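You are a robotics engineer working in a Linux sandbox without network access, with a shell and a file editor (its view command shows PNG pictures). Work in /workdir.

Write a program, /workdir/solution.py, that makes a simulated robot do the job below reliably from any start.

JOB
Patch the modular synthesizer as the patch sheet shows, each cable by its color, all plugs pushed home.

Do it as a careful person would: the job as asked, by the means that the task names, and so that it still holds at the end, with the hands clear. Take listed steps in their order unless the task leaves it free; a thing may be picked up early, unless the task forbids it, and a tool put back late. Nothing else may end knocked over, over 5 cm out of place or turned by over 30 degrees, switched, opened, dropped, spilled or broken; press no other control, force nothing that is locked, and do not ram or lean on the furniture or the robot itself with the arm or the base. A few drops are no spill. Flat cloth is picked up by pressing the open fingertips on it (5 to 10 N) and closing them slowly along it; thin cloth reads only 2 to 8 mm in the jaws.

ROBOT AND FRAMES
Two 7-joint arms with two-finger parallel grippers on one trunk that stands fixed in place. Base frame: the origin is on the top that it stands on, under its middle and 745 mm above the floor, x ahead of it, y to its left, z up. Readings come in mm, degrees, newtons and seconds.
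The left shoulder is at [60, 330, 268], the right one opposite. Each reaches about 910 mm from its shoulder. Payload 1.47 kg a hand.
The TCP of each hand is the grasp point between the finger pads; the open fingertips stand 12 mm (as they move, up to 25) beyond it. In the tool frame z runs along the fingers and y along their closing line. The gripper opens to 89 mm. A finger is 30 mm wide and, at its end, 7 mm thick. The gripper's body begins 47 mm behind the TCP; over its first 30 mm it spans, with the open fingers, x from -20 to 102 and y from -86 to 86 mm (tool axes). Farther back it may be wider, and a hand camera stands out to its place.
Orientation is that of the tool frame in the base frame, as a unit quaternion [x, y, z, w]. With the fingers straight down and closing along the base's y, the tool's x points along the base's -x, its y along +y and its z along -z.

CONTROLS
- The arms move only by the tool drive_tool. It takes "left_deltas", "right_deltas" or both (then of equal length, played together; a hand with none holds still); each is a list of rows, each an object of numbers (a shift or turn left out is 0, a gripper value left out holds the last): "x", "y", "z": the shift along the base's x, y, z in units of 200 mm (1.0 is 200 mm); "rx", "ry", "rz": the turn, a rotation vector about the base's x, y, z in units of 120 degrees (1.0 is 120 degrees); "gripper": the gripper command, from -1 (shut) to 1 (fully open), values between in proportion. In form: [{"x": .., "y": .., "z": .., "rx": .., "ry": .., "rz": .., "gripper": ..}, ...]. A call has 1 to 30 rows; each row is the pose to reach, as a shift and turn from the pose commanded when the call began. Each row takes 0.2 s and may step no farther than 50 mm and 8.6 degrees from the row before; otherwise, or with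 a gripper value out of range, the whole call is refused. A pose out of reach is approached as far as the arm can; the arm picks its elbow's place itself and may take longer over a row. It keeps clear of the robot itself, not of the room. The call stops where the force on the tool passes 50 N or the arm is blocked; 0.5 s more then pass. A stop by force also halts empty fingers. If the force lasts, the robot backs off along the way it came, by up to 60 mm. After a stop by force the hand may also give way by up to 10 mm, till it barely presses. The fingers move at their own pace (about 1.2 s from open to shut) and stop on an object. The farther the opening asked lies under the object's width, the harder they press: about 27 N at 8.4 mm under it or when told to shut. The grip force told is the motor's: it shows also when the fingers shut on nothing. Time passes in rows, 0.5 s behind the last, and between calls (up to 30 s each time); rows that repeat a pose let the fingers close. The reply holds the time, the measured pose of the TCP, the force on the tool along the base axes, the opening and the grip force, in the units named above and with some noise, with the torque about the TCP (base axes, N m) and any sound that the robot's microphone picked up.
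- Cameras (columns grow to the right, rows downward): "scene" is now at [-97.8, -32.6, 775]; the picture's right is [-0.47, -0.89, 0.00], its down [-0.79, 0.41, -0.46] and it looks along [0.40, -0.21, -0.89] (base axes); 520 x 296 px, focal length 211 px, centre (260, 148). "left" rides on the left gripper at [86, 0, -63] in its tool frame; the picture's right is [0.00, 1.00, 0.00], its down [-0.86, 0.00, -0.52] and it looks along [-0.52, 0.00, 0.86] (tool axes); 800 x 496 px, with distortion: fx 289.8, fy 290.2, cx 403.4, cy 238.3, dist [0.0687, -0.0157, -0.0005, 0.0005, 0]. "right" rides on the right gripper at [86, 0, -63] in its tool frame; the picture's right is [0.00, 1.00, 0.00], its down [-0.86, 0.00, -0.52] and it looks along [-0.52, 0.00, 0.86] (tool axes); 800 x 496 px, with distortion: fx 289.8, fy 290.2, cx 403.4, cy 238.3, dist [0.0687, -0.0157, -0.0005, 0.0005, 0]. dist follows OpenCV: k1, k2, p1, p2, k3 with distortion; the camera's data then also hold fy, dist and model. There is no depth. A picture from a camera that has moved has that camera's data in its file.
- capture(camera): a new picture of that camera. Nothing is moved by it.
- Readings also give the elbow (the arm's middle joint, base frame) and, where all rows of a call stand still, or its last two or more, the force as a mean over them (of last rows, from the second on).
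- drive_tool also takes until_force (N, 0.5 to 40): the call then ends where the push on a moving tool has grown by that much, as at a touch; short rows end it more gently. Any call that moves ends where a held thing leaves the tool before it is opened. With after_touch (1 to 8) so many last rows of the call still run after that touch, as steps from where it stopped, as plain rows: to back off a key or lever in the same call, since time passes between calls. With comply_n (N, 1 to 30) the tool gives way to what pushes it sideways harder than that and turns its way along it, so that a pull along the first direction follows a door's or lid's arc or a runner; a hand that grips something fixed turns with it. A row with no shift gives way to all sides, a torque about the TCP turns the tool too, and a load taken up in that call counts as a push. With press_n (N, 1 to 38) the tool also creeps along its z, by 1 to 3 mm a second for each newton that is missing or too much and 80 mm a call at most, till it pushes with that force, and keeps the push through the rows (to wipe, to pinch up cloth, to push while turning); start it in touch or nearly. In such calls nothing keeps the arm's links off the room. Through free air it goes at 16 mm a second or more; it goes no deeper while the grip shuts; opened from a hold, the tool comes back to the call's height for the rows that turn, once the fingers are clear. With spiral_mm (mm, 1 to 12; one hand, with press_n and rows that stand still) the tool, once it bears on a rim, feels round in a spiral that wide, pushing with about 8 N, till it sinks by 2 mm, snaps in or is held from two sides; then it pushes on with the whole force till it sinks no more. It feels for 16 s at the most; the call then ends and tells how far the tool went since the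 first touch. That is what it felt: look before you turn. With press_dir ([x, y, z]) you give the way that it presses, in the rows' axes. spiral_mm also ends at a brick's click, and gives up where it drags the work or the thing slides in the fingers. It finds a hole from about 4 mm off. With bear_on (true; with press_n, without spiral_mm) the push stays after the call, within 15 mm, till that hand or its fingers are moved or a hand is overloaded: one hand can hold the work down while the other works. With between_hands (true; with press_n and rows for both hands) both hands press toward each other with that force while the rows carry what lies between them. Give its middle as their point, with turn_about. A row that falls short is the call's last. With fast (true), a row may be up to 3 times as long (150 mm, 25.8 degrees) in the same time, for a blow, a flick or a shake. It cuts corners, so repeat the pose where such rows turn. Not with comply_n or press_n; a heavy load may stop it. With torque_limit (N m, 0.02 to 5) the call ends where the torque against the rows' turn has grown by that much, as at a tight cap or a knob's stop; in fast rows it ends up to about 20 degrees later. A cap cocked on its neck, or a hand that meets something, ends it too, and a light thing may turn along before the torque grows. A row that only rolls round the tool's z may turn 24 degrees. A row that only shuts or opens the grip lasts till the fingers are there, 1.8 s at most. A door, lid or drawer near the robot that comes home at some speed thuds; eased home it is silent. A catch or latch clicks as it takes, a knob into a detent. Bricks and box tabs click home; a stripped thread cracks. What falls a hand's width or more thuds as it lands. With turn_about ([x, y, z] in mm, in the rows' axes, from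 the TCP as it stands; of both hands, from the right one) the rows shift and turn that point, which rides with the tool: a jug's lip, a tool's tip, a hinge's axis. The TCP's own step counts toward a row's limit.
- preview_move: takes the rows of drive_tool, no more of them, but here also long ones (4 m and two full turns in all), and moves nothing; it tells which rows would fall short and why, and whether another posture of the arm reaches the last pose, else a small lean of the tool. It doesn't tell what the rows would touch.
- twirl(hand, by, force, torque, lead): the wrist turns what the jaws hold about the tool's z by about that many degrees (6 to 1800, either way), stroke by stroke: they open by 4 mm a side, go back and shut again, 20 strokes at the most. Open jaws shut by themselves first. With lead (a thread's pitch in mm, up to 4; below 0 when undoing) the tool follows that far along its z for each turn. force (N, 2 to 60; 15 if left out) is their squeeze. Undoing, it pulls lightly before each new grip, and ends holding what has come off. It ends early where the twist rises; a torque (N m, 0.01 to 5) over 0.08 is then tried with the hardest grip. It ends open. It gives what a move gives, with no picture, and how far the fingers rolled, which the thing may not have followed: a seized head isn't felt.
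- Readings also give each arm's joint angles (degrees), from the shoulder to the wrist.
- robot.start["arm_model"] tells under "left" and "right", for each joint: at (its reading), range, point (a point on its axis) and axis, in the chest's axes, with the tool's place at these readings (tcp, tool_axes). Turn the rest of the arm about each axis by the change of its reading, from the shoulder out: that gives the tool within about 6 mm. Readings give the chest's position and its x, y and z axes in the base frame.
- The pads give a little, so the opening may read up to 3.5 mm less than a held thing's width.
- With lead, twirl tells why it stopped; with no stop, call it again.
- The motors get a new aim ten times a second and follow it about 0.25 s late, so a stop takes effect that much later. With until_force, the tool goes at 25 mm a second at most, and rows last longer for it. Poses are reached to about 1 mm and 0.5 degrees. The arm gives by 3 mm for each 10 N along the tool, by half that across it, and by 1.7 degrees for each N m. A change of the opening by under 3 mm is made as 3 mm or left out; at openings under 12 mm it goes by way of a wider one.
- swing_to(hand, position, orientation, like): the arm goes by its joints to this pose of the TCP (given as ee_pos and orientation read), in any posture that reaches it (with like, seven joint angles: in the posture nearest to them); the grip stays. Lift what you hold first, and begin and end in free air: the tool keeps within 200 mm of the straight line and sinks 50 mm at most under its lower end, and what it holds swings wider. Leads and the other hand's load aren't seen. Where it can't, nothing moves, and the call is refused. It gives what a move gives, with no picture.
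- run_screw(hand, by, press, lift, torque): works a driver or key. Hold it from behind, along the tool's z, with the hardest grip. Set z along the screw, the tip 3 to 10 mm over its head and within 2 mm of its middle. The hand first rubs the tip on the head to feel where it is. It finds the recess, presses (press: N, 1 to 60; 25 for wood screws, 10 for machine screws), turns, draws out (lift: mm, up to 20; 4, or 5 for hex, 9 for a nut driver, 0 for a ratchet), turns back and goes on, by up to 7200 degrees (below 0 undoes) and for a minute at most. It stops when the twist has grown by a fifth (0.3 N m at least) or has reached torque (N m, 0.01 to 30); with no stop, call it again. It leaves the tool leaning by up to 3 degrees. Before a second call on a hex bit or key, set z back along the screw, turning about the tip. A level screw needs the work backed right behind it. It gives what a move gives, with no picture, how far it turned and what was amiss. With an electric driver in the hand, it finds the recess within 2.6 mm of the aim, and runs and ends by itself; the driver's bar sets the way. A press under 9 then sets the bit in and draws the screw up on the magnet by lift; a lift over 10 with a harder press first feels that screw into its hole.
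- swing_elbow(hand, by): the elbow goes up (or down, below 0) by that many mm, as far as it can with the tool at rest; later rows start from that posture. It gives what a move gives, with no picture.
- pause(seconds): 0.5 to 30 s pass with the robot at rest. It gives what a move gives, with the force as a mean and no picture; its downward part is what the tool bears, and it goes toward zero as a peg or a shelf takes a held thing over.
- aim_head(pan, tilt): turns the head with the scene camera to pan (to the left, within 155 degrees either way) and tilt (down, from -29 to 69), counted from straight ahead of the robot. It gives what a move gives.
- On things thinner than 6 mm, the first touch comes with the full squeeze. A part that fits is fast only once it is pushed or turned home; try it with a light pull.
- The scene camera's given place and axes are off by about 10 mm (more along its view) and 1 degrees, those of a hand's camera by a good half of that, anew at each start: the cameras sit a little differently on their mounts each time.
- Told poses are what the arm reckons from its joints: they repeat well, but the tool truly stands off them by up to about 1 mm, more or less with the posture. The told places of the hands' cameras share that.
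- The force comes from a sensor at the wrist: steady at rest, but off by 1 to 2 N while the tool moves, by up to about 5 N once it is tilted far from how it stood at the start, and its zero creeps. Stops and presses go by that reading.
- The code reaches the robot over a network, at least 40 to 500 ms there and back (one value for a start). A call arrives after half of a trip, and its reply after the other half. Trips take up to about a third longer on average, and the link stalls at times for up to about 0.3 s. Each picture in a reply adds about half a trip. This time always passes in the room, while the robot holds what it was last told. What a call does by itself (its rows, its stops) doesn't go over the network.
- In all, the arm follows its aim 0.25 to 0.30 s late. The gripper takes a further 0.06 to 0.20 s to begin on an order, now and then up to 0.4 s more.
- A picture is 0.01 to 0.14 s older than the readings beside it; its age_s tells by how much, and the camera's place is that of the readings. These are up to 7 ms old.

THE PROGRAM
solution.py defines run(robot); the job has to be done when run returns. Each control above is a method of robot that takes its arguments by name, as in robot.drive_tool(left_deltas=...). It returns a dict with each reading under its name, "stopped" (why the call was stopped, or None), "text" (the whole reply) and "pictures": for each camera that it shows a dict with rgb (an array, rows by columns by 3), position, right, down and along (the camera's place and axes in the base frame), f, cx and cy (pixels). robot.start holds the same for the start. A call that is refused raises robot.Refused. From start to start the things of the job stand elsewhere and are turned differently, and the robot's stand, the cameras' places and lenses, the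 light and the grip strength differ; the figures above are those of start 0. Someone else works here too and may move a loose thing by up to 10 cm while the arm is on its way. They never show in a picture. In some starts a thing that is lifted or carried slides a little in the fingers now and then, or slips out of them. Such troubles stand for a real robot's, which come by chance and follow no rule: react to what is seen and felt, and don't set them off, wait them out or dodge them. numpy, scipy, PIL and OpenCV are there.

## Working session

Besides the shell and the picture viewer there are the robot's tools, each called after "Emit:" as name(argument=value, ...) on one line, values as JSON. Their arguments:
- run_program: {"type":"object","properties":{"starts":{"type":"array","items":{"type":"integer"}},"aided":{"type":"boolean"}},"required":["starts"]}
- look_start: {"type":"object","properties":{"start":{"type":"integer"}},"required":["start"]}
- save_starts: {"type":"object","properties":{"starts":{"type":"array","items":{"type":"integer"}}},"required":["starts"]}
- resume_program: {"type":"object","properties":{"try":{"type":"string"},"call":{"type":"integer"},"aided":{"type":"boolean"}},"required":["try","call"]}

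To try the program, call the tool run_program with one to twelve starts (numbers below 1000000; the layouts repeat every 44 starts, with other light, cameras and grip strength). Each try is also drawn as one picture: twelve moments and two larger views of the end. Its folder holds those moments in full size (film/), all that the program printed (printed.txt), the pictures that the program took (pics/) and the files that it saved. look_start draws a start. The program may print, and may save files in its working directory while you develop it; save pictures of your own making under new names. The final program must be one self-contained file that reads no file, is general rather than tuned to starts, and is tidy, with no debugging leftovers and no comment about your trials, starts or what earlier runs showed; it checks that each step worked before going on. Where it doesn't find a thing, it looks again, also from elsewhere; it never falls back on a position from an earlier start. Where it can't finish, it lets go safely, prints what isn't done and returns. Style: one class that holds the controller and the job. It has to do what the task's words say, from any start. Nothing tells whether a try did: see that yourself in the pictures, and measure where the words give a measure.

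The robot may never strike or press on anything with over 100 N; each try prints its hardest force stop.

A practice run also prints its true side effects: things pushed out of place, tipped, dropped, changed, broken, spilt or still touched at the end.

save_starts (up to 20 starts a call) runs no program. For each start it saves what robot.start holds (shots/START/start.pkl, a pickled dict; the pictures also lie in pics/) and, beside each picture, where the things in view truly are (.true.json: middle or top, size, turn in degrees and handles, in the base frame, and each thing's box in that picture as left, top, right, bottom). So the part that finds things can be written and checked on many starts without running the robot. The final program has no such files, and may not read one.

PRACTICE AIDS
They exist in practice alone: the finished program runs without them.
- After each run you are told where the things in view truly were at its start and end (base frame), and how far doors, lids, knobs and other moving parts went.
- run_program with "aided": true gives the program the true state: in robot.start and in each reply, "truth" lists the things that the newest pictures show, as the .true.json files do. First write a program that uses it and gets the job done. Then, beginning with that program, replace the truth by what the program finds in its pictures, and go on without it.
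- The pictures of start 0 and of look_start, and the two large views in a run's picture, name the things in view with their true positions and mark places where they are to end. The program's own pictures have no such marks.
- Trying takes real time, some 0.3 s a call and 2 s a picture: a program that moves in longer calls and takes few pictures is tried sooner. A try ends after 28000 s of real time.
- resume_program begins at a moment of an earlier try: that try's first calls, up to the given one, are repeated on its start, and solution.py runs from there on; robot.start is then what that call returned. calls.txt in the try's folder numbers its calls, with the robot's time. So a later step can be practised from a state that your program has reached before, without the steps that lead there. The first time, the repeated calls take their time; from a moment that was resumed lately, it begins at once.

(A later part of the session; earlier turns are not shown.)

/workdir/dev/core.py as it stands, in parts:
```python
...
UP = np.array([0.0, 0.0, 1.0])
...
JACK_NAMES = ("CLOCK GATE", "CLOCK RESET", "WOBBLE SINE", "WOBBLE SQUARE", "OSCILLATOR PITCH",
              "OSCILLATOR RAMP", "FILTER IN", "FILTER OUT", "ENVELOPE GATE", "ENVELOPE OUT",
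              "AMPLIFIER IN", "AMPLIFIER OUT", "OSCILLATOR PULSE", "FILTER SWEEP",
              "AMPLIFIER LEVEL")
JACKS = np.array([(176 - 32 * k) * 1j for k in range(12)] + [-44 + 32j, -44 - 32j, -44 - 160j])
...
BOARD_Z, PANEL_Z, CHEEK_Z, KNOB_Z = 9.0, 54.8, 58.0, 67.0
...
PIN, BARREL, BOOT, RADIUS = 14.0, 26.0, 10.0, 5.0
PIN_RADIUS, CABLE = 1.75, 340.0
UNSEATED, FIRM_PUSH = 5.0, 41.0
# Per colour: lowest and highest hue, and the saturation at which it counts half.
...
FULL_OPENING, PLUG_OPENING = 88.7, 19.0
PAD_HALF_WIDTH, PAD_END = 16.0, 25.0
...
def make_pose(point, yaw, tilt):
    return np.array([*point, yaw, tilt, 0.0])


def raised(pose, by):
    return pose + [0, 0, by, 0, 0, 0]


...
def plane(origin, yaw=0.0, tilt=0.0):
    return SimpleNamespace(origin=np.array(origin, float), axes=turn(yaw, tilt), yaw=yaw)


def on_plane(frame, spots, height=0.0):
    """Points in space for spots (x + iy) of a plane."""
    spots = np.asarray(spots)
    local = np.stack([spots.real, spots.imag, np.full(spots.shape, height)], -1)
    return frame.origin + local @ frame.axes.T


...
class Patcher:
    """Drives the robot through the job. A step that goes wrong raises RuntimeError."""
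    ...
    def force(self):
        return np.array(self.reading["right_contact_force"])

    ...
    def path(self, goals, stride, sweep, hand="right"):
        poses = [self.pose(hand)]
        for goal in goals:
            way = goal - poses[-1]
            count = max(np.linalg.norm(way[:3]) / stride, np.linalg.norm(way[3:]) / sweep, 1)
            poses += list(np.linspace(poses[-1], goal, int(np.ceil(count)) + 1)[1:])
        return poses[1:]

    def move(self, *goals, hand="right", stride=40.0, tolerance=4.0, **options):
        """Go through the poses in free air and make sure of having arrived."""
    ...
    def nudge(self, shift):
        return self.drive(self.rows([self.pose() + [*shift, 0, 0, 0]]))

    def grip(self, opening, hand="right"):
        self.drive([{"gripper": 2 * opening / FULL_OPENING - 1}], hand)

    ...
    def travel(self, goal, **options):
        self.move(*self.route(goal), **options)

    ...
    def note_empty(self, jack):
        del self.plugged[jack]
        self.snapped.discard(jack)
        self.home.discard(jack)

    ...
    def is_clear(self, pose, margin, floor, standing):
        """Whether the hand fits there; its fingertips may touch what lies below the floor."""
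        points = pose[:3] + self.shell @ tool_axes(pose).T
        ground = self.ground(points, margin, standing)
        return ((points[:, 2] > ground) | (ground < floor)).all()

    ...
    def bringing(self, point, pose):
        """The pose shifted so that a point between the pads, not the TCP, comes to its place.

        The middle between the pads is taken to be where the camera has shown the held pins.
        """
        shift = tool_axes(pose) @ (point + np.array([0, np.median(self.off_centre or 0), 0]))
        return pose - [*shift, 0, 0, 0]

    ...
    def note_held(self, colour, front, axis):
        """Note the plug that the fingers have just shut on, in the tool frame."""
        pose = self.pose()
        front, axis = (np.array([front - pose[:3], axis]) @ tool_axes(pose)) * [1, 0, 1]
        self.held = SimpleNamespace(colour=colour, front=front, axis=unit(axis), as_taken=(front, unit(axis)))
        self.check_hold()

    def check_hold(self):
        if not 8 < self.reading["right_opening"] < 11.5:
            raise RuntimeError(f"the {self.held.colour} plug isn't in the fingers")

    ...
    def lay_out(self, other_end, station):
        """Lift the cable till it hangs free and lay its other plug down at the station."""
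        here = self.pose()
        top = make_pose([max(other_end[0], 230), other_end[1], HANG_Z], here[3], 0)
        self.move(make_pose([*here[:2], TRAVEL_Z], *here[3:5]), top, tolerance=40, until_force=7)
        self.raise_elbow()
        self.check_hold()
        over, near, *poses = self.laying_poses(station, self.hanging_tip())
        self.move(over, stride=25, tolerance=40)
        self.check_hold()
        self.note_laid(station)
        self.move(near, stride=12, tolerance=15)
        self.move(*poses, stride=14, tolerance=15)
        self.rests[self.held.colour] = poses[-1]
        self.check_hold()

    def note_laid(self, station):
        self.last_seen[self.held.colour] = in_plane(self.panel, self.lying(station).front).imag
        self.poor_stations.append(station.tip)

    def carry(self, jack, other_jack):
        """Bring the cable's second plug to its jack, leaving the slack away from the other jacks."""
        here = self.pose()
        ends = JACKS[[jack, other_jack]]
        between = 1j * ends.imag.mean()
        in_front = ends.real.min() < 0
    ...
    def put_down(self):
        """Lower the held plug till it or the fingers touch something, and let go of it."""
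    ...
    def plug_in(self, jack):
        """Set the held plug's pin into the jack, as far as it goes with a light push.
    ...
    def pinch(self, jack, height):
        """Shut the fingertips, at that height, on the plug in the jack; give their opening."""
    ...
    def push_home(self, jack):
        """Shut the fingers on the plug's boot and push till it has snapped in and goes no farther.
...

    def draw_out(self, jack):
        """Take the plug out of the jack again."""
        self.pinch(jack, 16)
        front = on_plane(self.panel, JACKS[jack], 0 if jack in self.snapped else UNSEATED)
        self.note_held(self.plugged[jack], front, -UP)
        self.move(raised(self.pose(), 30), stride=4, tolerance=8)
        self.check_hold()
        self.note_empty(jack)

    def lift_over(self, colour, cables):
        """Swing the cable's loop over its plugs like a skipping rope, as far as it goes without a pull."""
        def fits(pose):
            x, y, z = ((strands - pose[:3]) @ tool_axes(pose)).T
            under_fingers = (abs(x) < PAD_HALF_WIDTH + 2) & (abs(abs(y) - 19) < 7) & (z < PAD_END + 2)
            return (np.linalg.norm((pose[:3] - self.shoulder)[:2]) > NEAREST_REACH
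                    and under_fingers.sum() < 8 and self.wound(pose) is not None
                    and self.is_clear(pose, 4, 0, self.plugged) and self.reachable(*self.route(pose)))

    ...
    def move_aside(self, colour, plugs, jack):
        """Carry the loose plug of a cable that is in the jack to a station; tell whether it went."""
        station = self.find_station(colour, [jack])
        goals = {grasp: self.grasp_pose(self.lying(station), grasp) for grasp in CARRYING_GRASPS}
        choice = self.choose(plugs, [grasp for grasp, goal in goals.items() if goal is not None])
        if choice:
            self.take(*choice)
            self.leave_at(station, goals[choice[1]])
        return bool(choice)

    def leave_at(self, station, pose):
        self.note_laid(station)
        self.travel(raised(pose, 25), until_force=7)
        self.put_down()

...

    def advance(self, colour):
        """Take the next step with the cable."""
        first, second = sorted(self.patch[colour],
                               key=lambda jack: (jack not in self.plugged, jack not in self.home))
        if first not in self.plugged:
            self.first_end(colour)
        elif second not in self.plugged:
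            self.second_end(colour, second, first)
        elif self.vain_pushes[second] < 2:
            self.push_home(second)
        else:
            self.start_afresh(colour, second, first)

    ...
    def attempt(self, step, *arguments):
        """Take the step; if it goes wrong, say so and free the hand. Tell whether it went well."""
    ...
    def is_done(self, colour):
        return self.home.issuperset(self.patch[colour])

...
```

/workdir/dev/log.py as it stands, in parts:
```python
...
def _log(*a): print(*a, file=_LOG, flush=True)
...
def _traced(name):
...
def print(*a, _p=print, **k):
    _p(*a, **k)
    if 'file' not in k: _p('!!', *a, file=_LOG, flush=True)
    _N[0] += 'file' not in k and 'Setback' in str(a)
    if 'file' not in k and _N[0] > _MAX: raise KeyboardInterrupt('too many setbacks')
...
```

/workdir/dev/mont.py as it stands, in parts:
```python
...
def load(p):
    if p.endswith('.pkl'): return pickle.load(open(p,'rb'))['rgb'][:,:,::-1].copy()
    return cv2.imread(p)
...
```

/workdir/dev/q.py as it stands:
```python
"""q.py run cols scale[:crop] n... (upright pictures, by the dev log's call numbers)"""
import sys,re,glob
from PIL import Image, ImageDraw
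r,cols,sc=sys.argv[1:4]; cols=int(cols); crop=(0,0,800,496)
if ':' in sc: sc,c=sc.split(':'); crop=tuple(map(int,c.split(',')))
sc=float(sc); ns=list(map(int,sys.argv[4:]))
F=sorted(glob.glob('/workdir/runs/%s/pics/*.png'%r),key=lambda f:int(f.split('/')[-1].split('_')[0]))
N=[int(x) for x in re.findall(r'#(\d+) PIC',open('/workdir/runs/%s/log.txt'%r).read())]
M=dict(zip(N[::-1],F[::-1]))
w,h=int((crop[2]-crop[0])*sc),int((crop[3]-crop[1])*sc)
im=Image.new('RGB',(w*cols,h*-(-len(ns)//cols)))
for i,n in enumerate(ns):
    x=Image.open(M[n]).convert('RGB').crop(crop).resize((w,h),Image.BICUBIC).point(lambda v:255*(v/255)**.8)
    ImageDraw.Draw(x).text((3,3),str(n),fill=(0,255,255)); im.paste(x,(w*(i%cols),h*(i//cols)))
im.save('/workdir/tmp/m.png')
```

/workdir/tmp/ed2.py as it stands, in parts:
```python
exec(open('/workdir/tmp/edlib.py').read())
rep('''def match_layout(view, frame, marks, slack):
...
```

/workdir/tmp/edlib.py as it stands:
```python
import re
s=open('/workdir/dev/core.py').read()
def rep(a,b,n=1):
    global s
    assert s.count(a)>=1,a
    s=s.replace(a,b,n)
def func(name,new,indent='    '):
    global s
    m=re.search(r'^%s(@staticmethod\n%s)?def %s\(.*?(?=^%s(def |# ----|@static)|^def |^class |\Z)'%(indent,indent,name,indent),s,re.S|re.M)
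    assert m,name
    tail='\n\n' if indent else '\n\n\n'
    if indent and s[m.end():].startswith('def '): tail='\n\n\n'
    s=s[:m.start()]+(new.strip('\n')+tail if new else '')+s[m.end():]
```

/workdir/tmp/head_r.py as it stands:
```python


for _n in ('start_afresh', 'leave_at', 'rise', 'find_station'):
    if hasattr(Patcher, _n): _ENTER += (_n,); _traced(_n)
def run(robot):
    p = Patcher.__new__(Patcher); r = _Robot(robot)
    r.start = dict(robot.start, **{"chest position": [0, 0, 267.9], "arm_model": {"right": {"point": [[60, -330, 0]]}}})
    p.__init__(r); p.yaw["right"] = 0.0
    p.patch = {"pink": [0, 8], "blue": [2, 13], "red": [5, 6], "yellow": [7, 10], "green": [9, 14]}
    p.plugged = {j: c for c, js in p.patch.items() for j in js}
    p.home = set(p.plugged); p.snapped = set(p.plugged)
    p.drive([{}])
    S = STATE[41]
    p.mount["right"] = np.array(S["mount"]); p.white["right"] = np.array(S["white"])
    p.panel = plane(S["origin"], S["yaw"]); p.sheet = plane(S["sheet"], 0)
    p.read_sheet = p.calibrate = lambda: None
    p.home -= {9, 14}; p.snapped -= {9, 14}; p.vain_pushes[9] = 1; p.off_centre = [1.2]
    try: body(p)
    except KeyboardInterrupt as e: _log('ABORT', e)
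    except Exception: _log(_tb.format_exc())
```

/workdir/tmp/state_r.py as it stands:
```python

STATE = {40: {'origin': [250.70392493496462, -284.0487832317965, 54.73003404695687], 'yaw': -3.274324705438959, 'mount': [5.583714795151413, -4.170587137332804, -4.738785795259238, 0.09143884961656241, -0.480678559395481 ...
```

Emit:
resume_program(try="034_start41", call=647, aided=true)

```text
start 41: the program ran to its end; ended at 1216 s after 103 calls; force stops 0; side effects: ms yellow cable b is still touched; ms yellow cable is still touched; ms green cable is still touched; picture: runs/039_start41/film.png
truly, at the start (base frame, mm): red synth cable middle [301.0, 19.0, 11.0]; red synth plug middle [192.0, 38.0, 14.0], turned -91.0 degrees; red synth plug middle [191.0, 4.0, 14.0], turned -91.0 degrees; yellow synth cable middle [291.0, -573.0, 11.0]; yellow synth plug middle [182.0, -554.0, 14.0], turned -91.0 degrees; yellow synth plug middle [181.0, -588.0, 14.0], turned -91.0 degrees; green synth cable middle [301.0, 87.0, 11.0]; green synth plug middle [193.0, 106.0, 14.0], turned -91.0 degrees; green synth plug middle [192.0, 72.0, 14.0], turned -91.0 degrees; blue synth cable middle [289.0, -641.0, 11.0]; blue synth plug middle [180.0, -622.0, 14.0], turned -91.0 degrees; blue synth plug middle [180.0, -656.0, 14.0], turned -91.0 degrees; pink synth cable middle [299.0, -49.0, 11.0]; pink synth plug middle [191.0, -30.0, 14.0], turned -91.0 degrees; pink synth plug middle [190.0, -64.0, 14.0], turned -91.0 degrees; patch sheet middle [572.0, -176.0, 133.0], turned -88.0 degrees
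truly, at the end (base frame, mm): red synth cable middle [246.0, -282.0, 87.0]; red synth plug middle [240.0, -294.0, 65.0], turned -89.0 degrees; red synth plug middle [240.0, -326.0, 65.0], turned 109.0 degrees; yellow synth cable middle [253.0, -413.0, 80.0]; yellow synth plug middle [239.0, -358.0, 65.0], turned -66.0 degrees; yellow synth plug middle [237.0, -454.0, 81.0], turned 96.0 degrees; green synth cable middle [223.0, -449.0, 86.0]; green synth plug middle [236.0, -422.0, 73.0], turned 116.0 degrees; green synth plug middle [191.0, -468.0, 73.0], turned 56.0 degrees; blue synth cable middle [232.0, -274.0, 79.0]; blue synth plug middle [243.0, -198.0, 65.0], turned 74.0 degrees; blue synth plug middle [195.0, -341.0, 65.0], turned 91.0 degrees; pink synth cable middle [230.0, -252.0, 94.0]; pink synth plug middle [238.0, -390.0, 65.0], turned -104.0 degrees; modular synthesizer middle [248.0, -310.0, 38.0], turned -91.0 degrees; synth kit board middle [275.0, -278.0, 5.0], turned -91.0 degrees
```

```bash
cd /workdir && R=$(ls runs | tail -1); cut -c1-200 runs/$R/log.txt | sed 's/ q \[[^]]*\]//'; python3 dev/q.py $R 4 1.2:260,130,540,380 $(grep -o '#[0-9]* PIC' runs/$R/log.txt | tr -dc '0-9\n')
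```

```text
   #1 t1075 r1 [ 264.7 -451.9  149.8] [-0.9 34.8  0.1] F [-0.3 -0.7  0. ] o 19.5   
   #2 t1076 r1 [ 264.8 -451.9  149.8] [-0.9 34.8  0.1] F [-0.3 -0.7  0.1] o 24.3   
   #3 t1078 r4 [ 273.9 -423.4  137.3] [-1.2 28.  -0.1] F [-0.4 -0.5  0.2] o 24.3   
   #4 t1080 r5 [ 274.  -423.7   91.8] [-1.1 27.9 -0. ] F [-0.4 -0.8  0.2] o 24.3 {'until_force': 6}  
   #5 t1082 r4 [ 253.7 -422.3   92.8] [-1.2 27.8  0.1] F [-0.3 -0.8  0.1] o 24.3 {'until_force': 6}  
   #6 t1083 r1 [ 253.7 -422.3   92.7] [-1.2 27.8 -0.1] F [-0.3 -0.9  0.2] o 9.6   
   #7 t1084 r1 [ 253.4 -422.3   93.1] [-1.2 27.4 -0.1] F [  2.1  -1.1 -10.7] o 9.6   
   #8 t1085 r5 [ 253.2 -422.4   93.2] [-1.2 27.4 -0.1] F [  2.2  -1.3 -10.8] o 9.6   
   #9 t1086 r3 [ 252.5 -420.    93.7] [10.6 27.5  0. ] F [  3.   -0.7 -11. ] o 9.3   
   #10 t1088 r5 [ 252.4 -425.3   93.9] [-13.1  27.7   0.2] F [-1.7 -1.2 -6.6] o 9.3   
   #11 t1090 r5 [ 252.7 -420.4   94.3] [10.7 27.8 -0.1] F [ 0.7  0.6 -7.7] o 9.3   
   #12 t1091 r5 [ 253.  -425.7   94.8] [-13.1  28.2   0. ] F [-1.9 -0.3 -2.9] o 9.3   
   #13 t1092 r3 [ 253.2 -422.9   95.3] [-1.1 27.8  0.2] F [-0.2  0.5 -3.2] o 9.3   
   #14 t1093 r1 [ 252.9 -422.9   95.4] [-1.3 27.5  0.2] F [  1.5  -0.8 -10.6] o 9.3   
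   #15 t1095 r5 [ 252.9 -422.9   95.4] [-1.3 27.4  0.2] F [  1.7  -0.9 -11. ] o 9.3   
   #16 t1096 r3 [ 252.7 -420.3   96.3] [10.9 27.7 -0. ] F [ 1.1  0.7 -7.7] o 9.3   
   #17 t1098 r5 [ 252.7 -425.6   96.9] [-13.5  27.9  -0.2] F [-2.4 -0.5 -3.1] o 9.3   
   #18 t1099 r3 [ 253.  -422.9   97.2] [-1.3 27.9  0. ] F [-0.1  0.4 -3.4] o 9.3   
   #19 t1100 r1 [ 252.9 -422.9   97.5] [-1.4 27.8 -0.1] F [ 0.9 -0.4 -6.1] o 9.3   
   #20 PIC 1 right
   #21 t1101 r5 [ 252.  -417.8   98.6] [23.8 27.7  0. ] F [ 0.1  1.8 -3.1] o 9.3   
   #22 PIC 2 right
   #23 t1103 r1 [ 252.  -417.8   98.6] [23.9 27.7  0.1] F [-0.6 -0.9  0.2] o 16.5   
   #24 t1105 r10 [ 251.9 -429.    98.9] [-26.6  27.9  -0.2] F [-0.3 -0.6  0.3] o 16.5   
   #25 t1107 r1 [ 251.9 -428.9   98.9] [-26.5  27.9  -0.1] F [-0.2 -0.3  0.3] o 9.6   
   #26 t1109 r10 [ 252.3 -418.1   99. ] [24.1 27.7  0.4] F [-0.6  0.3  0.9] o 9.6   
   #27 PIC 3 right
   #28 t1110 r1 [ 252.4 -418.1   98.9] [23.8 28.2  0.2] F [-0.4 -0.8  0.1] o 16.5   
   #29 t1113 r10 [ 252.3 -429.8   98.9] [-26.   28.1   0.3] F [-0.2 -0.6  0.1] o 16.5   
   #30 t1114 r1 [ 252.2 -429.9   98.9] [-25.9  28.1   0.4] F [-0.3 -0.5  0.1] o 9.6   
   #31 t1117 r10 [ 253.4 -418.    99.3] [24.1 27.7  0. ] F [0.2 2.1 0.2] o 9.6   
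   #32 PIC 4 right
   #33 t1118 r1 [ 252.6 -418.8   99.2] [23.9 28.1 -0.2] F [-0.5 -0.7  0.4] o 16.5   
   #34 t1121 r10 [ 252.2 -429.6   98.9] [-26.1  27.9  -0.2] F [-0.3 -0.8  0. ] o 16.5   
   #35 t1122 r1 [ 252.2 -429.5   98.8] [-26.3  28.   -0.2] F [-1.5 -1.1  0.2] o 9.6   
   #36 t1125 r10 [ 253.1 -418.3   99. ] [24.  27.7  0.3] F [0.4 2.3 0.2] o 9.6   
   #37 PIC 5 right
   #38 t1127 r10 [ 252.2 -429.4   98.5] [-26.4  28.3  -0.5] F [-1.8  1.2  0.9] o 9.6   
   #39 t1129 r1 [ 252.8 -430.3   98.5] [-26.4  27.8  -0.6] F [-0.3 -0.5  0.1] o 16.5   
   #40 t1131 r10 [ 253.3 -418.8   99.3] [24.2 27.9  0.5] F [-0.6 -0.9  0.2] o 16.5   
   #41 t1133 r1 [ 253.4 -418.6   99.3] [24.2 27.9  0.5] F [-0.4 -0.3  0.1] o 9.6   
   #42 PIC 6 right
   #43 t1135 r10 [ 252.2 -430.    99.3] [-26.3  28.3  -0.1] F [-1.6  1.   0.6] o 9.6   
   #44 t1136 r1 [ 252.9 -430.9   99. ] [-26.3  27.9  -0.3] F [-0.5 -0.5  0.2] o 16.5   
   #45 t1139 r10 [ 253.7 -418.    99.1] [24.1 28.1  0.2] F [-0.5 -0.8  0.2] o 16.5   
   #46 t1140 r1 [ 253.7 -418.    99. ] [24.  28.1  0.2] F [-0.5 -1.1  0.4] o 9.6   
   #47 PIC 7 right
   #48 t1143 r10 [ 253.6 -430.4   98.8] [-26.3  28.3   0.2] F [-1.7  0.4  0.6] o 9.6   
   #49 t1144 r1 [ 253.7 -430.5   98.9] [-26.3  27.8   0. ] F [-0.5 -0.7  0.2] o 15.9   
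   #50 t1146 r10 [ 254.  -418.1   99.3] [23.7 27.9 -0.2] F [-0.7 -1.   0.1] o 15.9   
   #51 t1148 r1 [ 253.6 -418.5   99.2] [23.7 28.  -0.3] F [-1.2 -1.2  0.5] o 9.6   
   #52 PIC 8 right
   #53 t1150 r10 [ 253.2 -430.3   99.2] [-26.1  28.    0.4] F [-0.4 -1.1  0.1] o 9.6   
   #54 t1151 r1 [ 253.3 -430.3   99.2] [-26.   28.    0.3] F [-0.4 -0.7  0.1] o 16.5   
   #55 t1154 r10 [ 253.6 -418.5   98.8] [23.7 28.  -0. ] F [-0.4 -0.9  0.1] o 16.5   
   #56 t1155 r1 [ 253.7 -418.5   98.7] [23.8 27.9 -0. ] F [-0.6 -0.4  0.2] o 9.6   
   #57 PIC 9 right
   #58 t1158 r10 [ 252.5 -430.    98.7] [-25.9  28.1   0.3] F [-0.9  1.8  0.2] o 9.6   
   #59 t1159 r1 [ 253.1 -430.6   99. ] [-26.   28.   -0.1] F [-0.4 -0.8  0.2] o 16.5   
   #60 t1162 r10 [ 253.7 -418.4   98.8] [24.  27.9  0. ] F [-0.7 -0.9  0.2] o 16.5   
   #61 t1163 r1 [ 253.6 -418.3   98.8] [24.  27.9  0. ] F [-0.6 -0.9  0.3] o 9.6   
   #62 PIC 10 right
   #63 t1166 r10 [ 252.9 -430.1   98.6] [-26.1  28.3   0.2] F [-2.4  0.5  0.3] o 9.6   
   #64 t1166 r1 [ 253.3 -430.6   98.9] [-26.2  27.7  -0. ] F [-0.7 -0.8  0.2] o 16.5   
   #65 t1169 r10 [ 254.1 -418.8   99.7] [24.  27.8  0. ] F [-0.5 -0.9  0.3] o 16.5   
   #66 t1170 r1 [ 254.1 -418.6   99.2] [24.  27.9  0. ] F [-0.8 -0.3  0.4] o 9.6   
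   #67 PIC 11 right
   #68 t1173 r10 [ 253.4 -430.2   99. ] [-26.4  28.2  -0.1] F [-0.6  2.2  0.3] o 9.6   
   #69 t1174 r1 [ 253.4 -430.    99. ] [-26.2  28.1  -0.1] F [-0.5 -0.7  0.3] o 16.5   
   #70 t1177 r10 [ 254.  -418.4   99.2] [23.9 28.   0.2] F [-0.3 -0.9  0.2] o 16.5   
   #71 t1178 r1 [ 253.9 -418.3   99.2] [23.9 28.   0.2] F [-1.  -0.3  0.5] o 9.6   
   #72 PIC 12 right
   #73 t1179 r1 [ 254.1 -418.5   99.2] [23.9 28.   0.2] F [-0.4 -1.2  0.2] o 19.2   
   #74 t1181 r4 [ 264.7 -413.9  151.1] [23.8 27.9  0.2] F [-0.8 -0.9  0. ] o 19.5   
SEATED
   #75 t1182 r1 [ 264.6 -413.8  151.2] [23.9 28.   0.2] F [-0.8 -0.9  0.3] o 24.3   
   #76 t1184 r9 [ 272.4 -464.5  137.9] [-16.3  28.2  -0.2] F [-0.6 -0.9  0.5] o 24.3   
   #77 t1186 r5 [ 272.8 -464.1   92.4] [-16.2  28.2  -0.1] F [-0.6 -0.7  0.8] o 24.3 {'until_force': 6}  
   #78 t1188 r4 [ 251.6 -458.    92.9] [-16.1  27.4   0.1] F [-0.2 -0.8  0.6] o 24.3 {'until_force': 6}  
   #79 t1189 r1 [ 251.6 -457.8   93.1] [-16.   27.3   0.3] F [-0.7 -0.3  1. ] o 9.3   
   #80 t1190 r1 [ 251.7 -457.6   93.4] [-16.   27.1   0.3] F [ 1.3 -0.7 -5.6] o 9.3   
   #81 t1192 r5 [ 251.7 -457.2   93.8] [-16.   27.1   0.3] F [ 1.6 -0.3 -5.6] o 9.3   
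   #82 t1193 r3 [ 252.2 -454.9   94.3] [-3.6 27.4  0.1] F [ 2.8  1.4 -4.7] o 9.6   
   #83 t1194 r5 [ 250.9 -460.1   94.3] [-27.9  27.5   0.2] F [ 0.4  1.5 -3. ] o 9.3   
   #84 t1196 r5 [ 252.4 -454.8   94.9] [-3.6 27.2 -0.2] F [ 2.6  2.1 -3.7] o 9.6   
   #85 t1198 r5 [ 251.4 -460.4   95.1] [-27.6  27.6   0.3] F [ 1.7  2.3 -4.1] o 9.6   
   #86 t1199 r3 [ 252.9 -457.9   95.2] [-15.9  27.2  -0.5] F [ 2.6  1.5 -1.1] o 9.6   
   #87 t1200 r1 [ 252.3 -457.7   95.4] [-16.   27.3  -0.4] F [ 2.6  1.3 -6.8] o 9.6   
   #88 t1201 r5 [ 252.2 -457.8   95.4] [-16.   27.3  -0.4] F [ 2.5  1.4 -6.7] o 9.6   
   #89 t1202 r3 [ 252.4 -455.5   95.7] [-3.9 27.3  0.1] F [ 4.4  1.7 -7.9] o 9.6   
   #90 t1204 r5 [ 251.2 -460.2   96.1] [-27.7  27.3  -0.1] F [ 2.4  0.  -6.8] o 9.6   
   #91 t1206 r5 [ 252.5 -455.5   96.8] [-4.2 27.2 -0.2] F [ 2.9  1.7 -4.6] o 9.6   
   #92 t1207 r5 [ 251.  -460.6   96.9] [-27.9  27.2   0.4] F [ 2.   1.  -3.7] o 9.6   
   #93 t1208 r3 [ 252.2 -458.5   96.9] [-15.8  27.4  -0.1] F [ 2.5  1.9 -3.6] o 9.6   
   #94 t1209 r1 [ 252.2 -458.2   97. ] [-15.6  27.3  -0.1] F [ 2.5  0.2 -6.9] o 9.6   
   #95 t1210 r1 [ 252.1 -458.2   97.1] [-15.6  27.2   0. ] F [  4.6   0.9 -10.7] o 9.6   
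   #96 t1211 r1 [ 250.4 -457.9   98. ] [-15.6  27.3  -0.1] F [  1.4  -1.3 -15.1] o 9.6   
   #97 t1212 r1 [ 250.5 -458.1   98.9] [-15.8  27.2  -0.1] F [  0.8  -0.1 -15.5] o 9.6   
   #98 t1212 r1 [ 251.1 -458.6  103.9] [-15.8  27.6  -0.1] F [-1.1  1.  -5. ] o 9.6   
   #99 t1213 r1 [ 251.3 -458.4  104.8] [-15.8  27.5  -0.2] F [-0.4 -0.2 -4.7] o 9.6   
   #100 t1214 r1 [ 251.3 -458.4  108.1] [-15.8  27.5  -0.2] F [-0.8 -0.4 -0.6] o 9.6   pop
   #101 t1215 r1 [ 251.2 -458.6  109.2] [-15.8  27.6  -0.3] F [-0.6 -0.7 -0.2] o 9.6   
   #102 t1216 r1 [ 251.3 -458.5  111.4] [-15.8  27.6  -0.3] F [-0.5 -0.8 -0.1] o 9.6   
   #103 t1216 r1 [ 251.5 -458.6  112.2] [-15.8  27.6  -0.3] F [-0.6 -0.8 -0.1] o 9.6   
```

View /workdir/tmp/m.png

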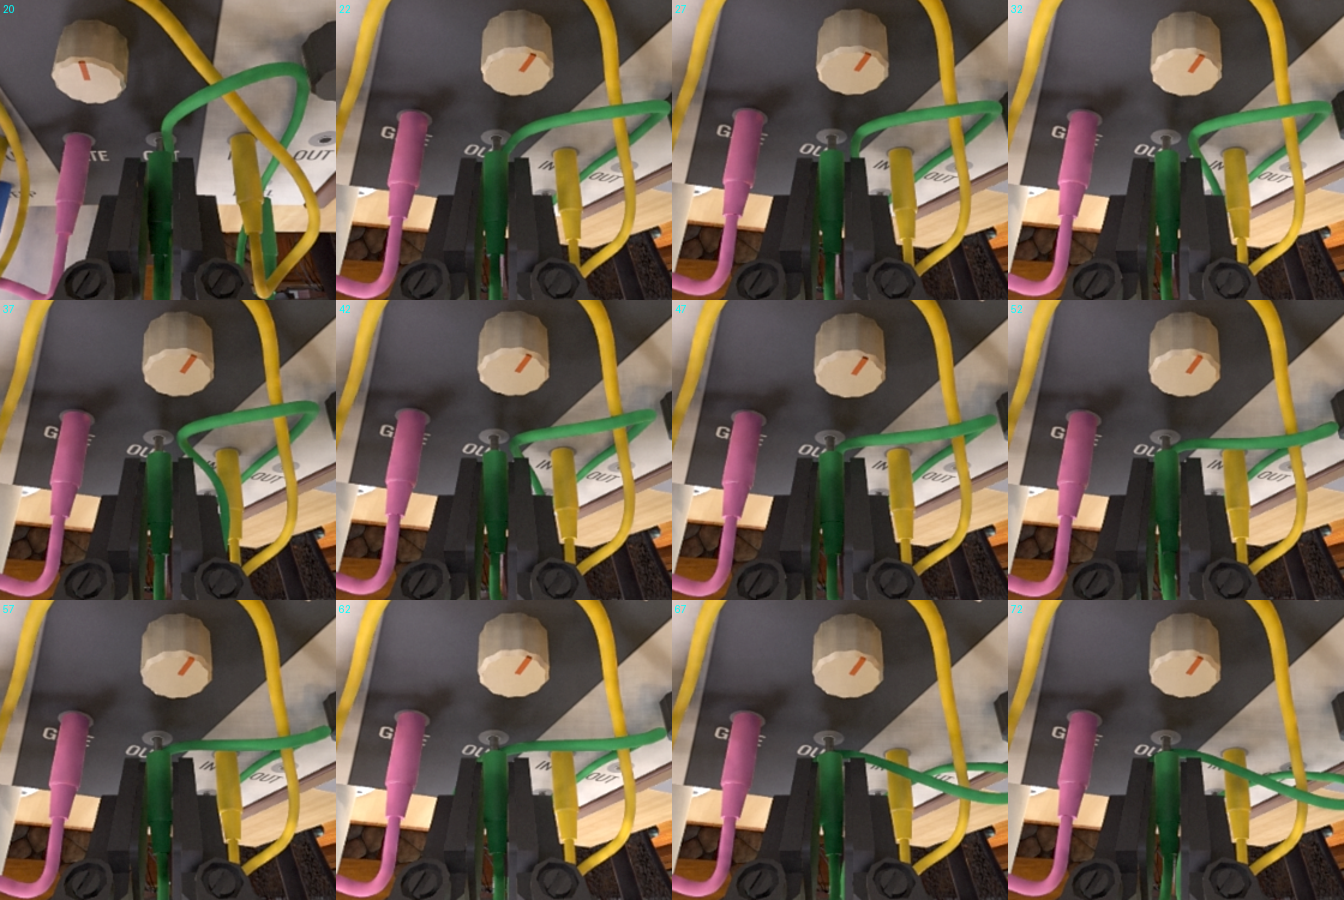

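```bash
cd /workdir && cat > tmp/e17.py <<'EOF'
exec(open('/workdir/tmp/edlib.py').read())
rep('UNSEATED, FIRM_PUSH = 5.0, 41.0','UNSEATED, FIRM_PUSH, LIGHT_PULL = 5.0, 41.0, 10.0')
a=s.index('            self.leave_at(station, goals[choice[1]])'); b=s.index('    def advance(')
s=s[:a]+'''            self.note_laid(station)
            self.travel(raised(goals[choice[1]], 25), until_force=7)
            self.put_down()
        return bool(choice)

    def start_afresh(self, jack):
        """Set a plug that won't go home in anew, and turn it, each time farther and the other way."""
        self.vain_pushes[jack] = 0
        self.fresh_starts[jack] += 1
        self.draw_out(jack)
        self.plug_in(jack)
        self.twist(jack, 50 if self.fresh_starts[jack] % 2 else -50, 2 * self.fresh_starts[jack])
        self.push_home(jack)

'''+s[b:]
rep('self.start_afresh(colour, second, first)','self.start_afresh(second)')
a=s.index('    def draw_out('); b=s.index('    def lift_over(')
s=s[:a]+'''    def spin(self, jack, *angles):
        """Turn the hand about the jack, through these angles from its present yaw."""
        pose = self.pose()
        self.move(*(pose + [0, 0, 0, angle, 0, 0] for angle in angles), tolerance=25, until_force=12,
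                  turn_about=(on_plane(self.panel, JACKS[jack]) - pose[:3]).tolist())

    def twist(self, jack, stroke, count):
        """Turn the plug in the jack, stroke by stroke, to swing its cable out from under the barrel."""
        self.pinch(jack, 18)
        self.spin(jack, stroke / 2)
        for _ in range(count):
            self.grip(PLUG_OPENING - 3)
            self.spin(jack, -stroke)
            self.grip(0)
            self.spin(jack, stroke)
        self.grip(PLUG_OPENING)

    def draw_out(self, jack):
        """Ease the plug out of the jack, turning it to and fro: a hard pull would lift the synthesizer."""
        self.pinch(jack, 16)
        start, unloaded = self.pose(), self.force()[2]
        for _ in range(24):
            if unloaded - self.force()[2] > LIGHT_PULL:
                self.spin(jack, 12, -12, 0)
            elif self.pose()[2] < start[2] + PIN:
                self.nudge(1.5 * UP)
            else:
                break
        else:
            raise RuntimeError(f"the plug in {JACK_NAMES[jack]} doesn't come out")
        height = self.pose()[2] - start[2] + (0 if jack in self.snapped else UNSEATED)
        self.note_held(self.plugged[jack], on_plane(self.panel, JACKS[jack], height), -UP)
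        self.move(raised(self.pose(), 16), stride=4, tolerance=8, until_force=7)
        self.check_hold()
        self.note_empty(jack)

'''+s[b:]
open('/workdir/dev/core.py','w').write(s)
EOF
python3 tmp/e17.py; cat > tmp/cy.py <<'EOF'
import sys,pickle,glob; sys.path.insert(0,'/workdir/dev')
from core import *
r=SimpleNamespace(start=pickle.load(open(sorted(glob.glob('/workdir/shots/*/start.pkl'))[0],'rb')))
p=Patcher(r); p.panel=plane([242,-312,54.5],0); p.sheet=plane([572,-176,156],0)
al={0,8,2,13,5,6,7,10,9,14}
for j in sorted(al):
    print(j,[[y for y in range(-70,71,10) if not p.is_clear(p.bringing([0,0,PAD_END],make_pose(on_plane(p.panel,JACKS[j],18),y,28)),m,PANEL_Z+1,al-{j})] for m in (5,0)])
EOF
python3 tmp/cy.py
```

```text
0 [[], []]
2 [[], []]
5 [[-70, -60, -50, -40, -30, -20], [-70, -60, -50]]
6 [[-70, -60, -50, -40, -30, -20, 20, 30, 40, 50, 60, 70], [-70, -60, -50, 50, 60, 70]]
7 [[-70, -60, -50, -40, -30, -20, 20, 30, 40, 50, 60, 70], [-70, -60, -50, 50, 60, 70]]
8 [[-70, -60, -50, -40, -30, -20, 20, 30, 40, 50, 60, 70], [-70, -60, -50, 50, 60, 70]]
9 [[-70, -60, -50, -40, -30, -20, 20, 30, 40, 50, 60, 70], [-70, -60, -50, 50, 60, 70]]
10 [[20, 30, 40, 50, 60, 70], [50, 60, 70]]
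13 [[], []]
14 [[], []]
```

```bash
cd /workdir && cat > tmp/body_t.py <<'EOF'
_ENTER += ('twist',); _traced('twist')
def body(p):
    for _ in range(8):
        if not p.is_done("green"): p.attempt(p.advance, "green")
    _log('SEATED TEST')
    p.home.discard(14); p.vain_pushes[14] = 2
    p.run()
EOF
cat dev/core.py dev/log.py tmp/state_r.py tmp/head_r.py tmp/body_t.py > solution.py; python3 -c "import ast;ast.parse(open('solution.py').read())"
```

```text
(no output)
```

Emit:
resume_program(try="034_start41", call=647)

```text
start 41: the program ran to its end; ended at 1395 s after 261 calls; force stops 0; side effects: none; picture: runs/040_start41/film.png
truly, at the start (base frame, mm): red synth cable middle [301.0, 19.0, 11.0]; red synth plug middle [192.0, 38.0, 14.0], turned -91.0 degrees; red synth plug middle [191.0, 4.0, 14.0], turned -91.0 degrees; yellow synth cable middle [291.0, -573.0, 11.0]; yellow synth plug middle [182.0, -554.0, 14.0], turned -91.0 degrees; yellow synth plug middle [181.0, -588.0, 14.0], turned -91.0 degrees; green synth cable middle [301.0, 87.0, 11.0]; green synth plug middle [193.0, 106.0, 14.0], turned -91.0 degrees; green synth plug middle [192.0, 72.0, 14.0], turned -91.0 degrees; blue synth cable middle [289.0, -641.0, 11.0]; blue synth plug middle [180.0, -622.0, 14.0], turned -91.0 degrees; blue synth plug middle [180.0, -656.0, 14.0], turned -91.0 degrees; pink synth cable middle [299.0, -49.0, 11.0]; pink synth plug middle [191.0, -30.0, 14.0], turned -91.0 degrees; pink synth plug middle [190.0, -64.0, 14.0], turned -91.0 degrees; patch sheet middle [572.0, -176.0, 133.0], turned -88.0 degrees
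truly, at the end (base frame, mm): red synth cable middle [247.0, -281.0, 86.0]; red synth plug middle [241.0, -294.0, 65.0], turned -90.0 degrees; red synth plug middle [241.0, -326.0, 65.0], turned 110.0 degrees; yellow synth cable middle [255.0, -408.0, 74.0]; yellow synth plug middle [240.0, -358.0, 65.0], turned -66.0 degrees; yellow synth plug middle [238.0, -453.0, 65.0], turned 107.0 degrees; green synth cable middle [225.0, -487.0, 100.0]; green synth plug middle [239.0, -422.0, 65.0], turned 40.0 degrees; green synth plug middle [194.0, -469.0, 65.0], turned -159.0 degrees; blue synth cable middle [233.0, -274.0, 79.0]; blue synth plug middle [243.0, -198.0, 65.0], turned 75.0 degrees; blue synth plug middle [196.0, -341.0, 65.0], turned 91.0 degrees; pink synth cable middle [231.0, -251.0, 94.0]; pink synth plug middle [245.0, -134.0, 65.0], turned 76.0 degrees; pink synth plug middle [239.0, -390.0, 65.0], turned -106.0 degrees; synth kit board middle [275.0, -277.0, 5.0], turned -91.0 degrees
truly, parts that move: piano seventh octave b key slides from 0 (shut) to 10 (open) mm: -0 at the start, -0 to -0 on the way, -0 at the end; piano seventh octave g key slides from 0 (shut) to 10 (open) mm: -0 at the start, -0 to -0 on the way, -0 at the end
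Setback: the plug in ENVELOPE OUT isn't home.
Setback: the plug in AMPLIFIER LEVEL isn't home.
All cables are patched and pushed home.
```

```bash
cd /workdir && R=$(ls runs | tail -1); L=runs/$R/log.txt; awk '/^> (draw_out|twist)/{c=1; print; next} /^[><!S]/{c=0} c>0||/^[>!S]|is_seated/{print}' $L | sed 's/ q \[[^]]*\]//; s/{.until_force.: 12.*}//' | cut -c1-150 | uniq -c | head -120
```

```text
      1 > advance (green)
      1 > push_home (14)
      1 < is_seated True
      1 > advance (green)
      1 > push_home (9)
      1 < is_seated False
      1 !! Setback: the plug in ENVELOPE OUT isn't home.
      1 > release ()
      1 > rise ()
      1 > advance (green)
      1 > start_afresh (9)
      1 > draw_out (9)
      1    #57 t1133 r1 [ 265.4 -453.3  185.2] [-1.2 34.9 -0.2] F [-0.4 -0.6  0.1] o 24.3   
      1    #58 t1134 r4 [ 273.9 -423.4  136.9] [-0.6 28.   0.3] F [-0.4 -0.7  0.4] o 24.3   
      1    #59 t1137 r5 [ 274.3 -423.2   92.8] [-1.2 28.4 -0.2] F [-0.6 -0.8  0.2] o 24.3 {'until_force': 6}  
      1    #60 t1138 r4 [ 252.9 -422.6   92.6] [-1.  27.9  0.2] F [-0.4 -0.7  0.2] o 24.3 {'until_force': 6}  
      1    #61 t1140 r1 [ 252.7 -422.4   92.5] [-1.2 27.8  0.1] F [-0.9  0.1  0.3] o 9.6   
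      1    #62 t1140 r1 [ 252.6 -422.3   92.7] [-1.2 27.7  0.1] F [-0.1 -0.5 -2.7] o 9.6   
      1    #63 t1141 r1 [ 252.2 -422.5   93.1] [-1.2 27.4  0.1] F [  1.9  -1.  -10.3] o 9.6   
      1    #64 t1144 r8 [ 252.2 -422.6   93.7] [-1.2 27.5 -0.1] F [-0.9 -2.  -6.8] o 9.6   
      1    #65 t1144 r1 [ 251.9 -422.7   93.8] [-1.2 27.2 -0.1] F [  1.3  -1.2 -10.8] o 9.6   
      1    #66 t1146 r8 [ 252.  -422.5   95.1] [-1.2 27.5 -0.2] F [-1.4 -1.6 -6.1] o 9.6   
      1    #67 t1147 r1 [ 251.7 -422.6   95.4] [-1.3 27.2 -0.1] F [  0.7  -1.2 -10.2] o 9.6   
      1    #68 t1149 r8 [ 252.5 -422.7   97.7] [-1.2 27.8  0.1] F [-1.7 -0.9 -3. ] o 9.6   
      1    #69 t1150 r1 [ 252.3 -422.8   98. ] [-1.2 27.5  0.1] F [-0.2 -0.9 -5.7] o 9.6   
      1    #70 t1151 r1 [ 252.2 -422.9  101.3] [-1.2 27.7  0.1] F [-0.5 -0.8 -1. ] o 9.6   
      1    #71 t1152 r1 [ 252.4 -422.8  102.9] [-1.2 27.7  0.1] F [-0.4 -0.9  0.5] o 9.6   
      1    #72 t1153 r1 [ 252.6 -422.8  104.3] [-1.2 27.7  0.1] F [-0.8 -0.8  0.2] o 9.6   
      1    #73 t1153 r1 [ 252.6 -422.9  106.1] [-1.2 27.7  0.1] F [-0.6 -0.9  0. ] o 9.6   
      1    #74 t1154 r1 [ 252.7 -422.8  107.4] [-1.2 27.7  0.1] F [-0.7 -0.8  0. ] o 9.6   
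      1    #75 t1156 r4 [ 252.  -422.6  123.1] [-1.2 27.7  0.1] F [-0.4 -0.9  0. ] o 9.6 {'until_force': 7}  
      1 > note_empty (9)
      1 > plug_in (9)
      1 > set_pin (9, [ 252.4 -422.7   90.    -1.1   27.7    0. ], 0)
      1 > twist (9, 50, 2)
      1    #92 t1178 r1 [ 252.4 -422.8   95.2] [-1.3 28.  -0.1] F [-0.5 -0.7  0.2] o 19.2 {'until_force': 6}  
      1    #93 t1179 r1 [ 252.4 -422.8   95.1] [-1.3 28.  -0.1] F [-0.6 -0.6  0.4] o 9.6   
      1    #94 t1180 r4 [ 251.1 -417.5   95.1] [23.7 28.  -0.4] F [1.2 0.5 0.2] o 9.6   
      1    #95 t1182 r1 [ 250.5 -418.4   95.2] [23.7 28.  -0.4] F [-0.6 -0.9  0.3] o 16.5   
      1    #96 t1184 r7 [ 251.5 -427.5   94.9] [-26.2  28.2  -0.3] F [-0.7 -0.8  0.4] o 16.5   
      1    #97 t1185 r1 [ 251.6 -427.5   94.9] [-26.2  28.2  -0.3] F [-0.5 -0.6  0.5] o 9.6   
      1    #98 t1187 r7 [ 250.9 -418.    95. ] [23.9 27.9 -0. ] F [1.6 0.1 0.1] o 9.6   
      1    #99 t1188 r1 [ 250.5 -418.    94.7] [23.9 28.3 -0. ] F [-0.8 -0.8  0.1] o 16.5   
      1    #100 t1190 r7 [ 251.1 -428.1   94.6] [-26.4  28.1  -0.2] F [-0.7 -0.6  0.4] o 16.5   
      1    #101 t1191 r1 [ 251.1 -428.    94.5] [-26.4  28.1  -0.2] F [-0.6 -0.5  0.5] o 9.6   
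      1    #102 t1193 r7 [ 251.1 -417.7   94.8] [23.8 28.  -0.4] F [ 1.1 -0.8  0.4] o 9.6   
      1    #103 t1194 r1 [ 250.3 -418.4   94.7] [23.9 28.  -0.2] F [-0.7 -0.8  0.4] o 19.2   
      1 > push_home (9)
      1 < is_seated True
      1 SEATED TEST
      1 > advance (green)
      1 > start_afresh (14)
      1 > draw_out (14)
      1    #123 t1213 r1 [ 264.9 -424.4  149.6] [-1.3 35.2 -0.4] F [-0.7 -0.7  0.3] o 24.3   
      1    #124 t1215 r8 [ 225.7 -487.7  137.5] [-31.2  28.3   0.3] F [-0.4 -0.5  0.5] o 24.3   
      1    #125 t1217 r5 [ 225.3 -487.1   92.7] [-31.   27.9   0.2] F [-0.4 -0.7  1.2] o 24.3 {'until_force': 6}  
      1    #126 t1219 r4 [ 207.4 -476.3   92.6] [-31.1  27.8  -0.4] F [ 1.2 -1.6  1.2] o 24.3 {'until_force': 6}  
      1    #127 t1220 r1 [ 206.6 -476.    92.9] [-31.1  27.9  -0.4] F [-0.4 -2.3  1.1] o 9.6   
      1    #128 t1221 r1 [ 206.5 -475.9   93. ] [-31.1  27.8  -0.4] F [ 0.4 -1.6 -3.2] o 9.6   
      1    #129 t1222 r1 [ 206.4 -475.9   93. ] [-31.1  27.5  -0.3] F [ 0.9 -2.1 -7. ] o 9.6   
      1    #130 t1222 r1 [ 205.4 -475.8   92.9] [-31.2  27.5  -0.5] F [  0.2  -3.7 -13.2] o 9.6   
      1    #131 t1225 r8 [ 205.9 -475.9   94.5] [-31.4  27.8  -0.2] F [ -1.9  -1.1 -10. ] o 9.6   
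      1    #132 t1227 r8 [ 206.4 -475.7   95.2] [-31.1  27.5  -0.6] F [-1.4 -2.2 -7.1] o 9.6   
      1    #133 t1228 r1 [ 206.2 -475.9   95.3] [-31.   27.5  -0.4] F [ -0.3  -1.5 -10.3] o 9.6   
      1    #134 t1230 r8 [ 206.6 -476.    96.3] [-31.1  27.7  -0.5] F [-1.5 -2.9 -7. ] o 9.6   
      1    #135 t1231 r1 [ 206.  -475.4   96.4] [-31.2  27.7  -0.4] F [  0.3  -2.6 -13.7] o 9.6   
      1    #136 t1233 r8 [ 206.3 -475.6   97.7] [-31.   27.5  -0.4] F [-1.8 -2.3 -7.2] o 9.6   
      1    #137 t1234 r1 [ 206.1 -475.9   99.5] [-31.1  27.6  -0.2] F [-0.9 -0.2 -7.2] o 9.6   
      1    #138 t1234 r1 [ 206.2 -475.7  101.8] [-31.1  27.5  -0.3] F [-0.3 -0.7 -4.7] o 9.6   
      1    #139 t1235 r1 [ 206.2 -475.8  104.4] [-31.1  27.6  -0.2] F [-0.5 -0.5 -1.3] o 9.6   pop
      1    #140 t1236 r1 [ 206.2 -475.9  105.8] [-31.1  27.6  -0.2] F [-0.4 -0.4  0. ] o 9.6   
      1    #141 t1237 r1 [ 206.3 -476.2  107.2] [-31.1  27.6  -0.2] F [-0.5 -0.9  0.1] o 9.6   
      1    #142 t1238 r4 [ 206.7 -475.7  123.6] [-31.1  28.   -0.3] F [-0.6 -0.5  0.1] o 9.6 {'until_force': 7}  
      1 > note_empty (14)
      1 > plug_in (14)
      1 > set_pin (14, [ 207.4 -469.7   93.7   -1.1   27.6    0. ], 0)
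      1 > twist (14, 50, 2)
      1    #159 t1270 r1 [ 206.9 -470.1   95. ] [-1.3 27.7 -0.3] F [ 0.4 -1.   2.2] o 19.2 {'until_force': 6}  
      1    #160 t1271 r1 [ 207.  -470.1   94.2] [-1.2 27.7 -0.2] F [ 0.6 -0.4  1.9] o 9.6   
      1    #161 t1272 r4 [ 205.8 -464.8   94.8] [23.9 27.4 -0.2] F [2.9 0.8 0.5] o 9.6   
      1    #162 t1274 r1 [ 206.5 -465.8   95.6] [24.  27.7 -0.5] F [ 2.1 -1.2  2.9] o 16.5   
      1    #163 t1276 r7 [ 205.5 -475.4   93.7] [-26.   27.8  -0.3] F [-1.  -0.6  0.4] o 16.5   
      1    #164 t1277 r1 [ 205.4 -475.3   93.6] [-26.   27.8  -0.3] F [-0.7 -0.4  0.5] o 9.6   
      1    #165 t1279 r7 [ 205.8 -465.3   94.3] [24.3 27.7  0.2] F [0.9 2.9 0.4] o 9.6   
      1    #166 t1280 r1 [ 205.8 -465.2   94.3] [24.5 27.8  0.1] F [-0.5 -1.3  0.2] o 15.9   
      1    #167 t1282 r7 [ 206.8 -476.1   94.4] [-26.3  28.   -0.2] F [-1.1 -0.6  0.5] o 16.5   
      1    #168 t1284 r1 [ 206.7 -475.8   94.3] [-26.1  28.   -0.2] F [-0.5  0.   0.4] o 9.6   
      1    #169 t1286 r7 [ 206.4 -465.1   94.6] [24.2 27.7  0.1] F [1.  3.9 0.3] o 9.6   
      1    #170 t1288 r1 [ 206.4 -465.1   94.6] [24.2 27.8  0.2] F [-0.5 -1.   0.2] o 19.2   
      1 > push_home (14)
      1 < is_seated False
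      1 !! Setback: the plug in AMPLIFIER LEVEL isn't home.
      1 > release ()
      1 > rise ()
      1 > advance (green)
      1 > push_home (14)
      1 < is_seated True
      1 > inspect (2.00)
     10 < is_seated True
      1 > free_foot ()
      1 !! All cables are patched and pushed home.
```

```bash
cd /workdir && cp dev/core.py dev/core_v15.py && cp dev/core.py solution.py && python3 -c "import solution" && awk 'length>110{print FILENAME": "FNR}' solution.py; python3 - <<'EOF'
import ast,re
s=open('/workdir/solution.py').read(); t=ast.parse(s)
names=[n.name for n in ast.walk(t) if isinstance(n,ast.FunctionDef)]+[x.id for n in t.body if isinstance(n,ast.Assign) for x in ast.walk(n.targets[0]) if isinstance(x,ast.Name)]
print('unused:',[n for n in names if len(re.findall(r'\b%s\b'%n,s))<2 and n!='__init__'])
print(re.findall(r'open\(|pickle|truth|imwrite',s))
EOF
```

```text
unused: []
[]
```

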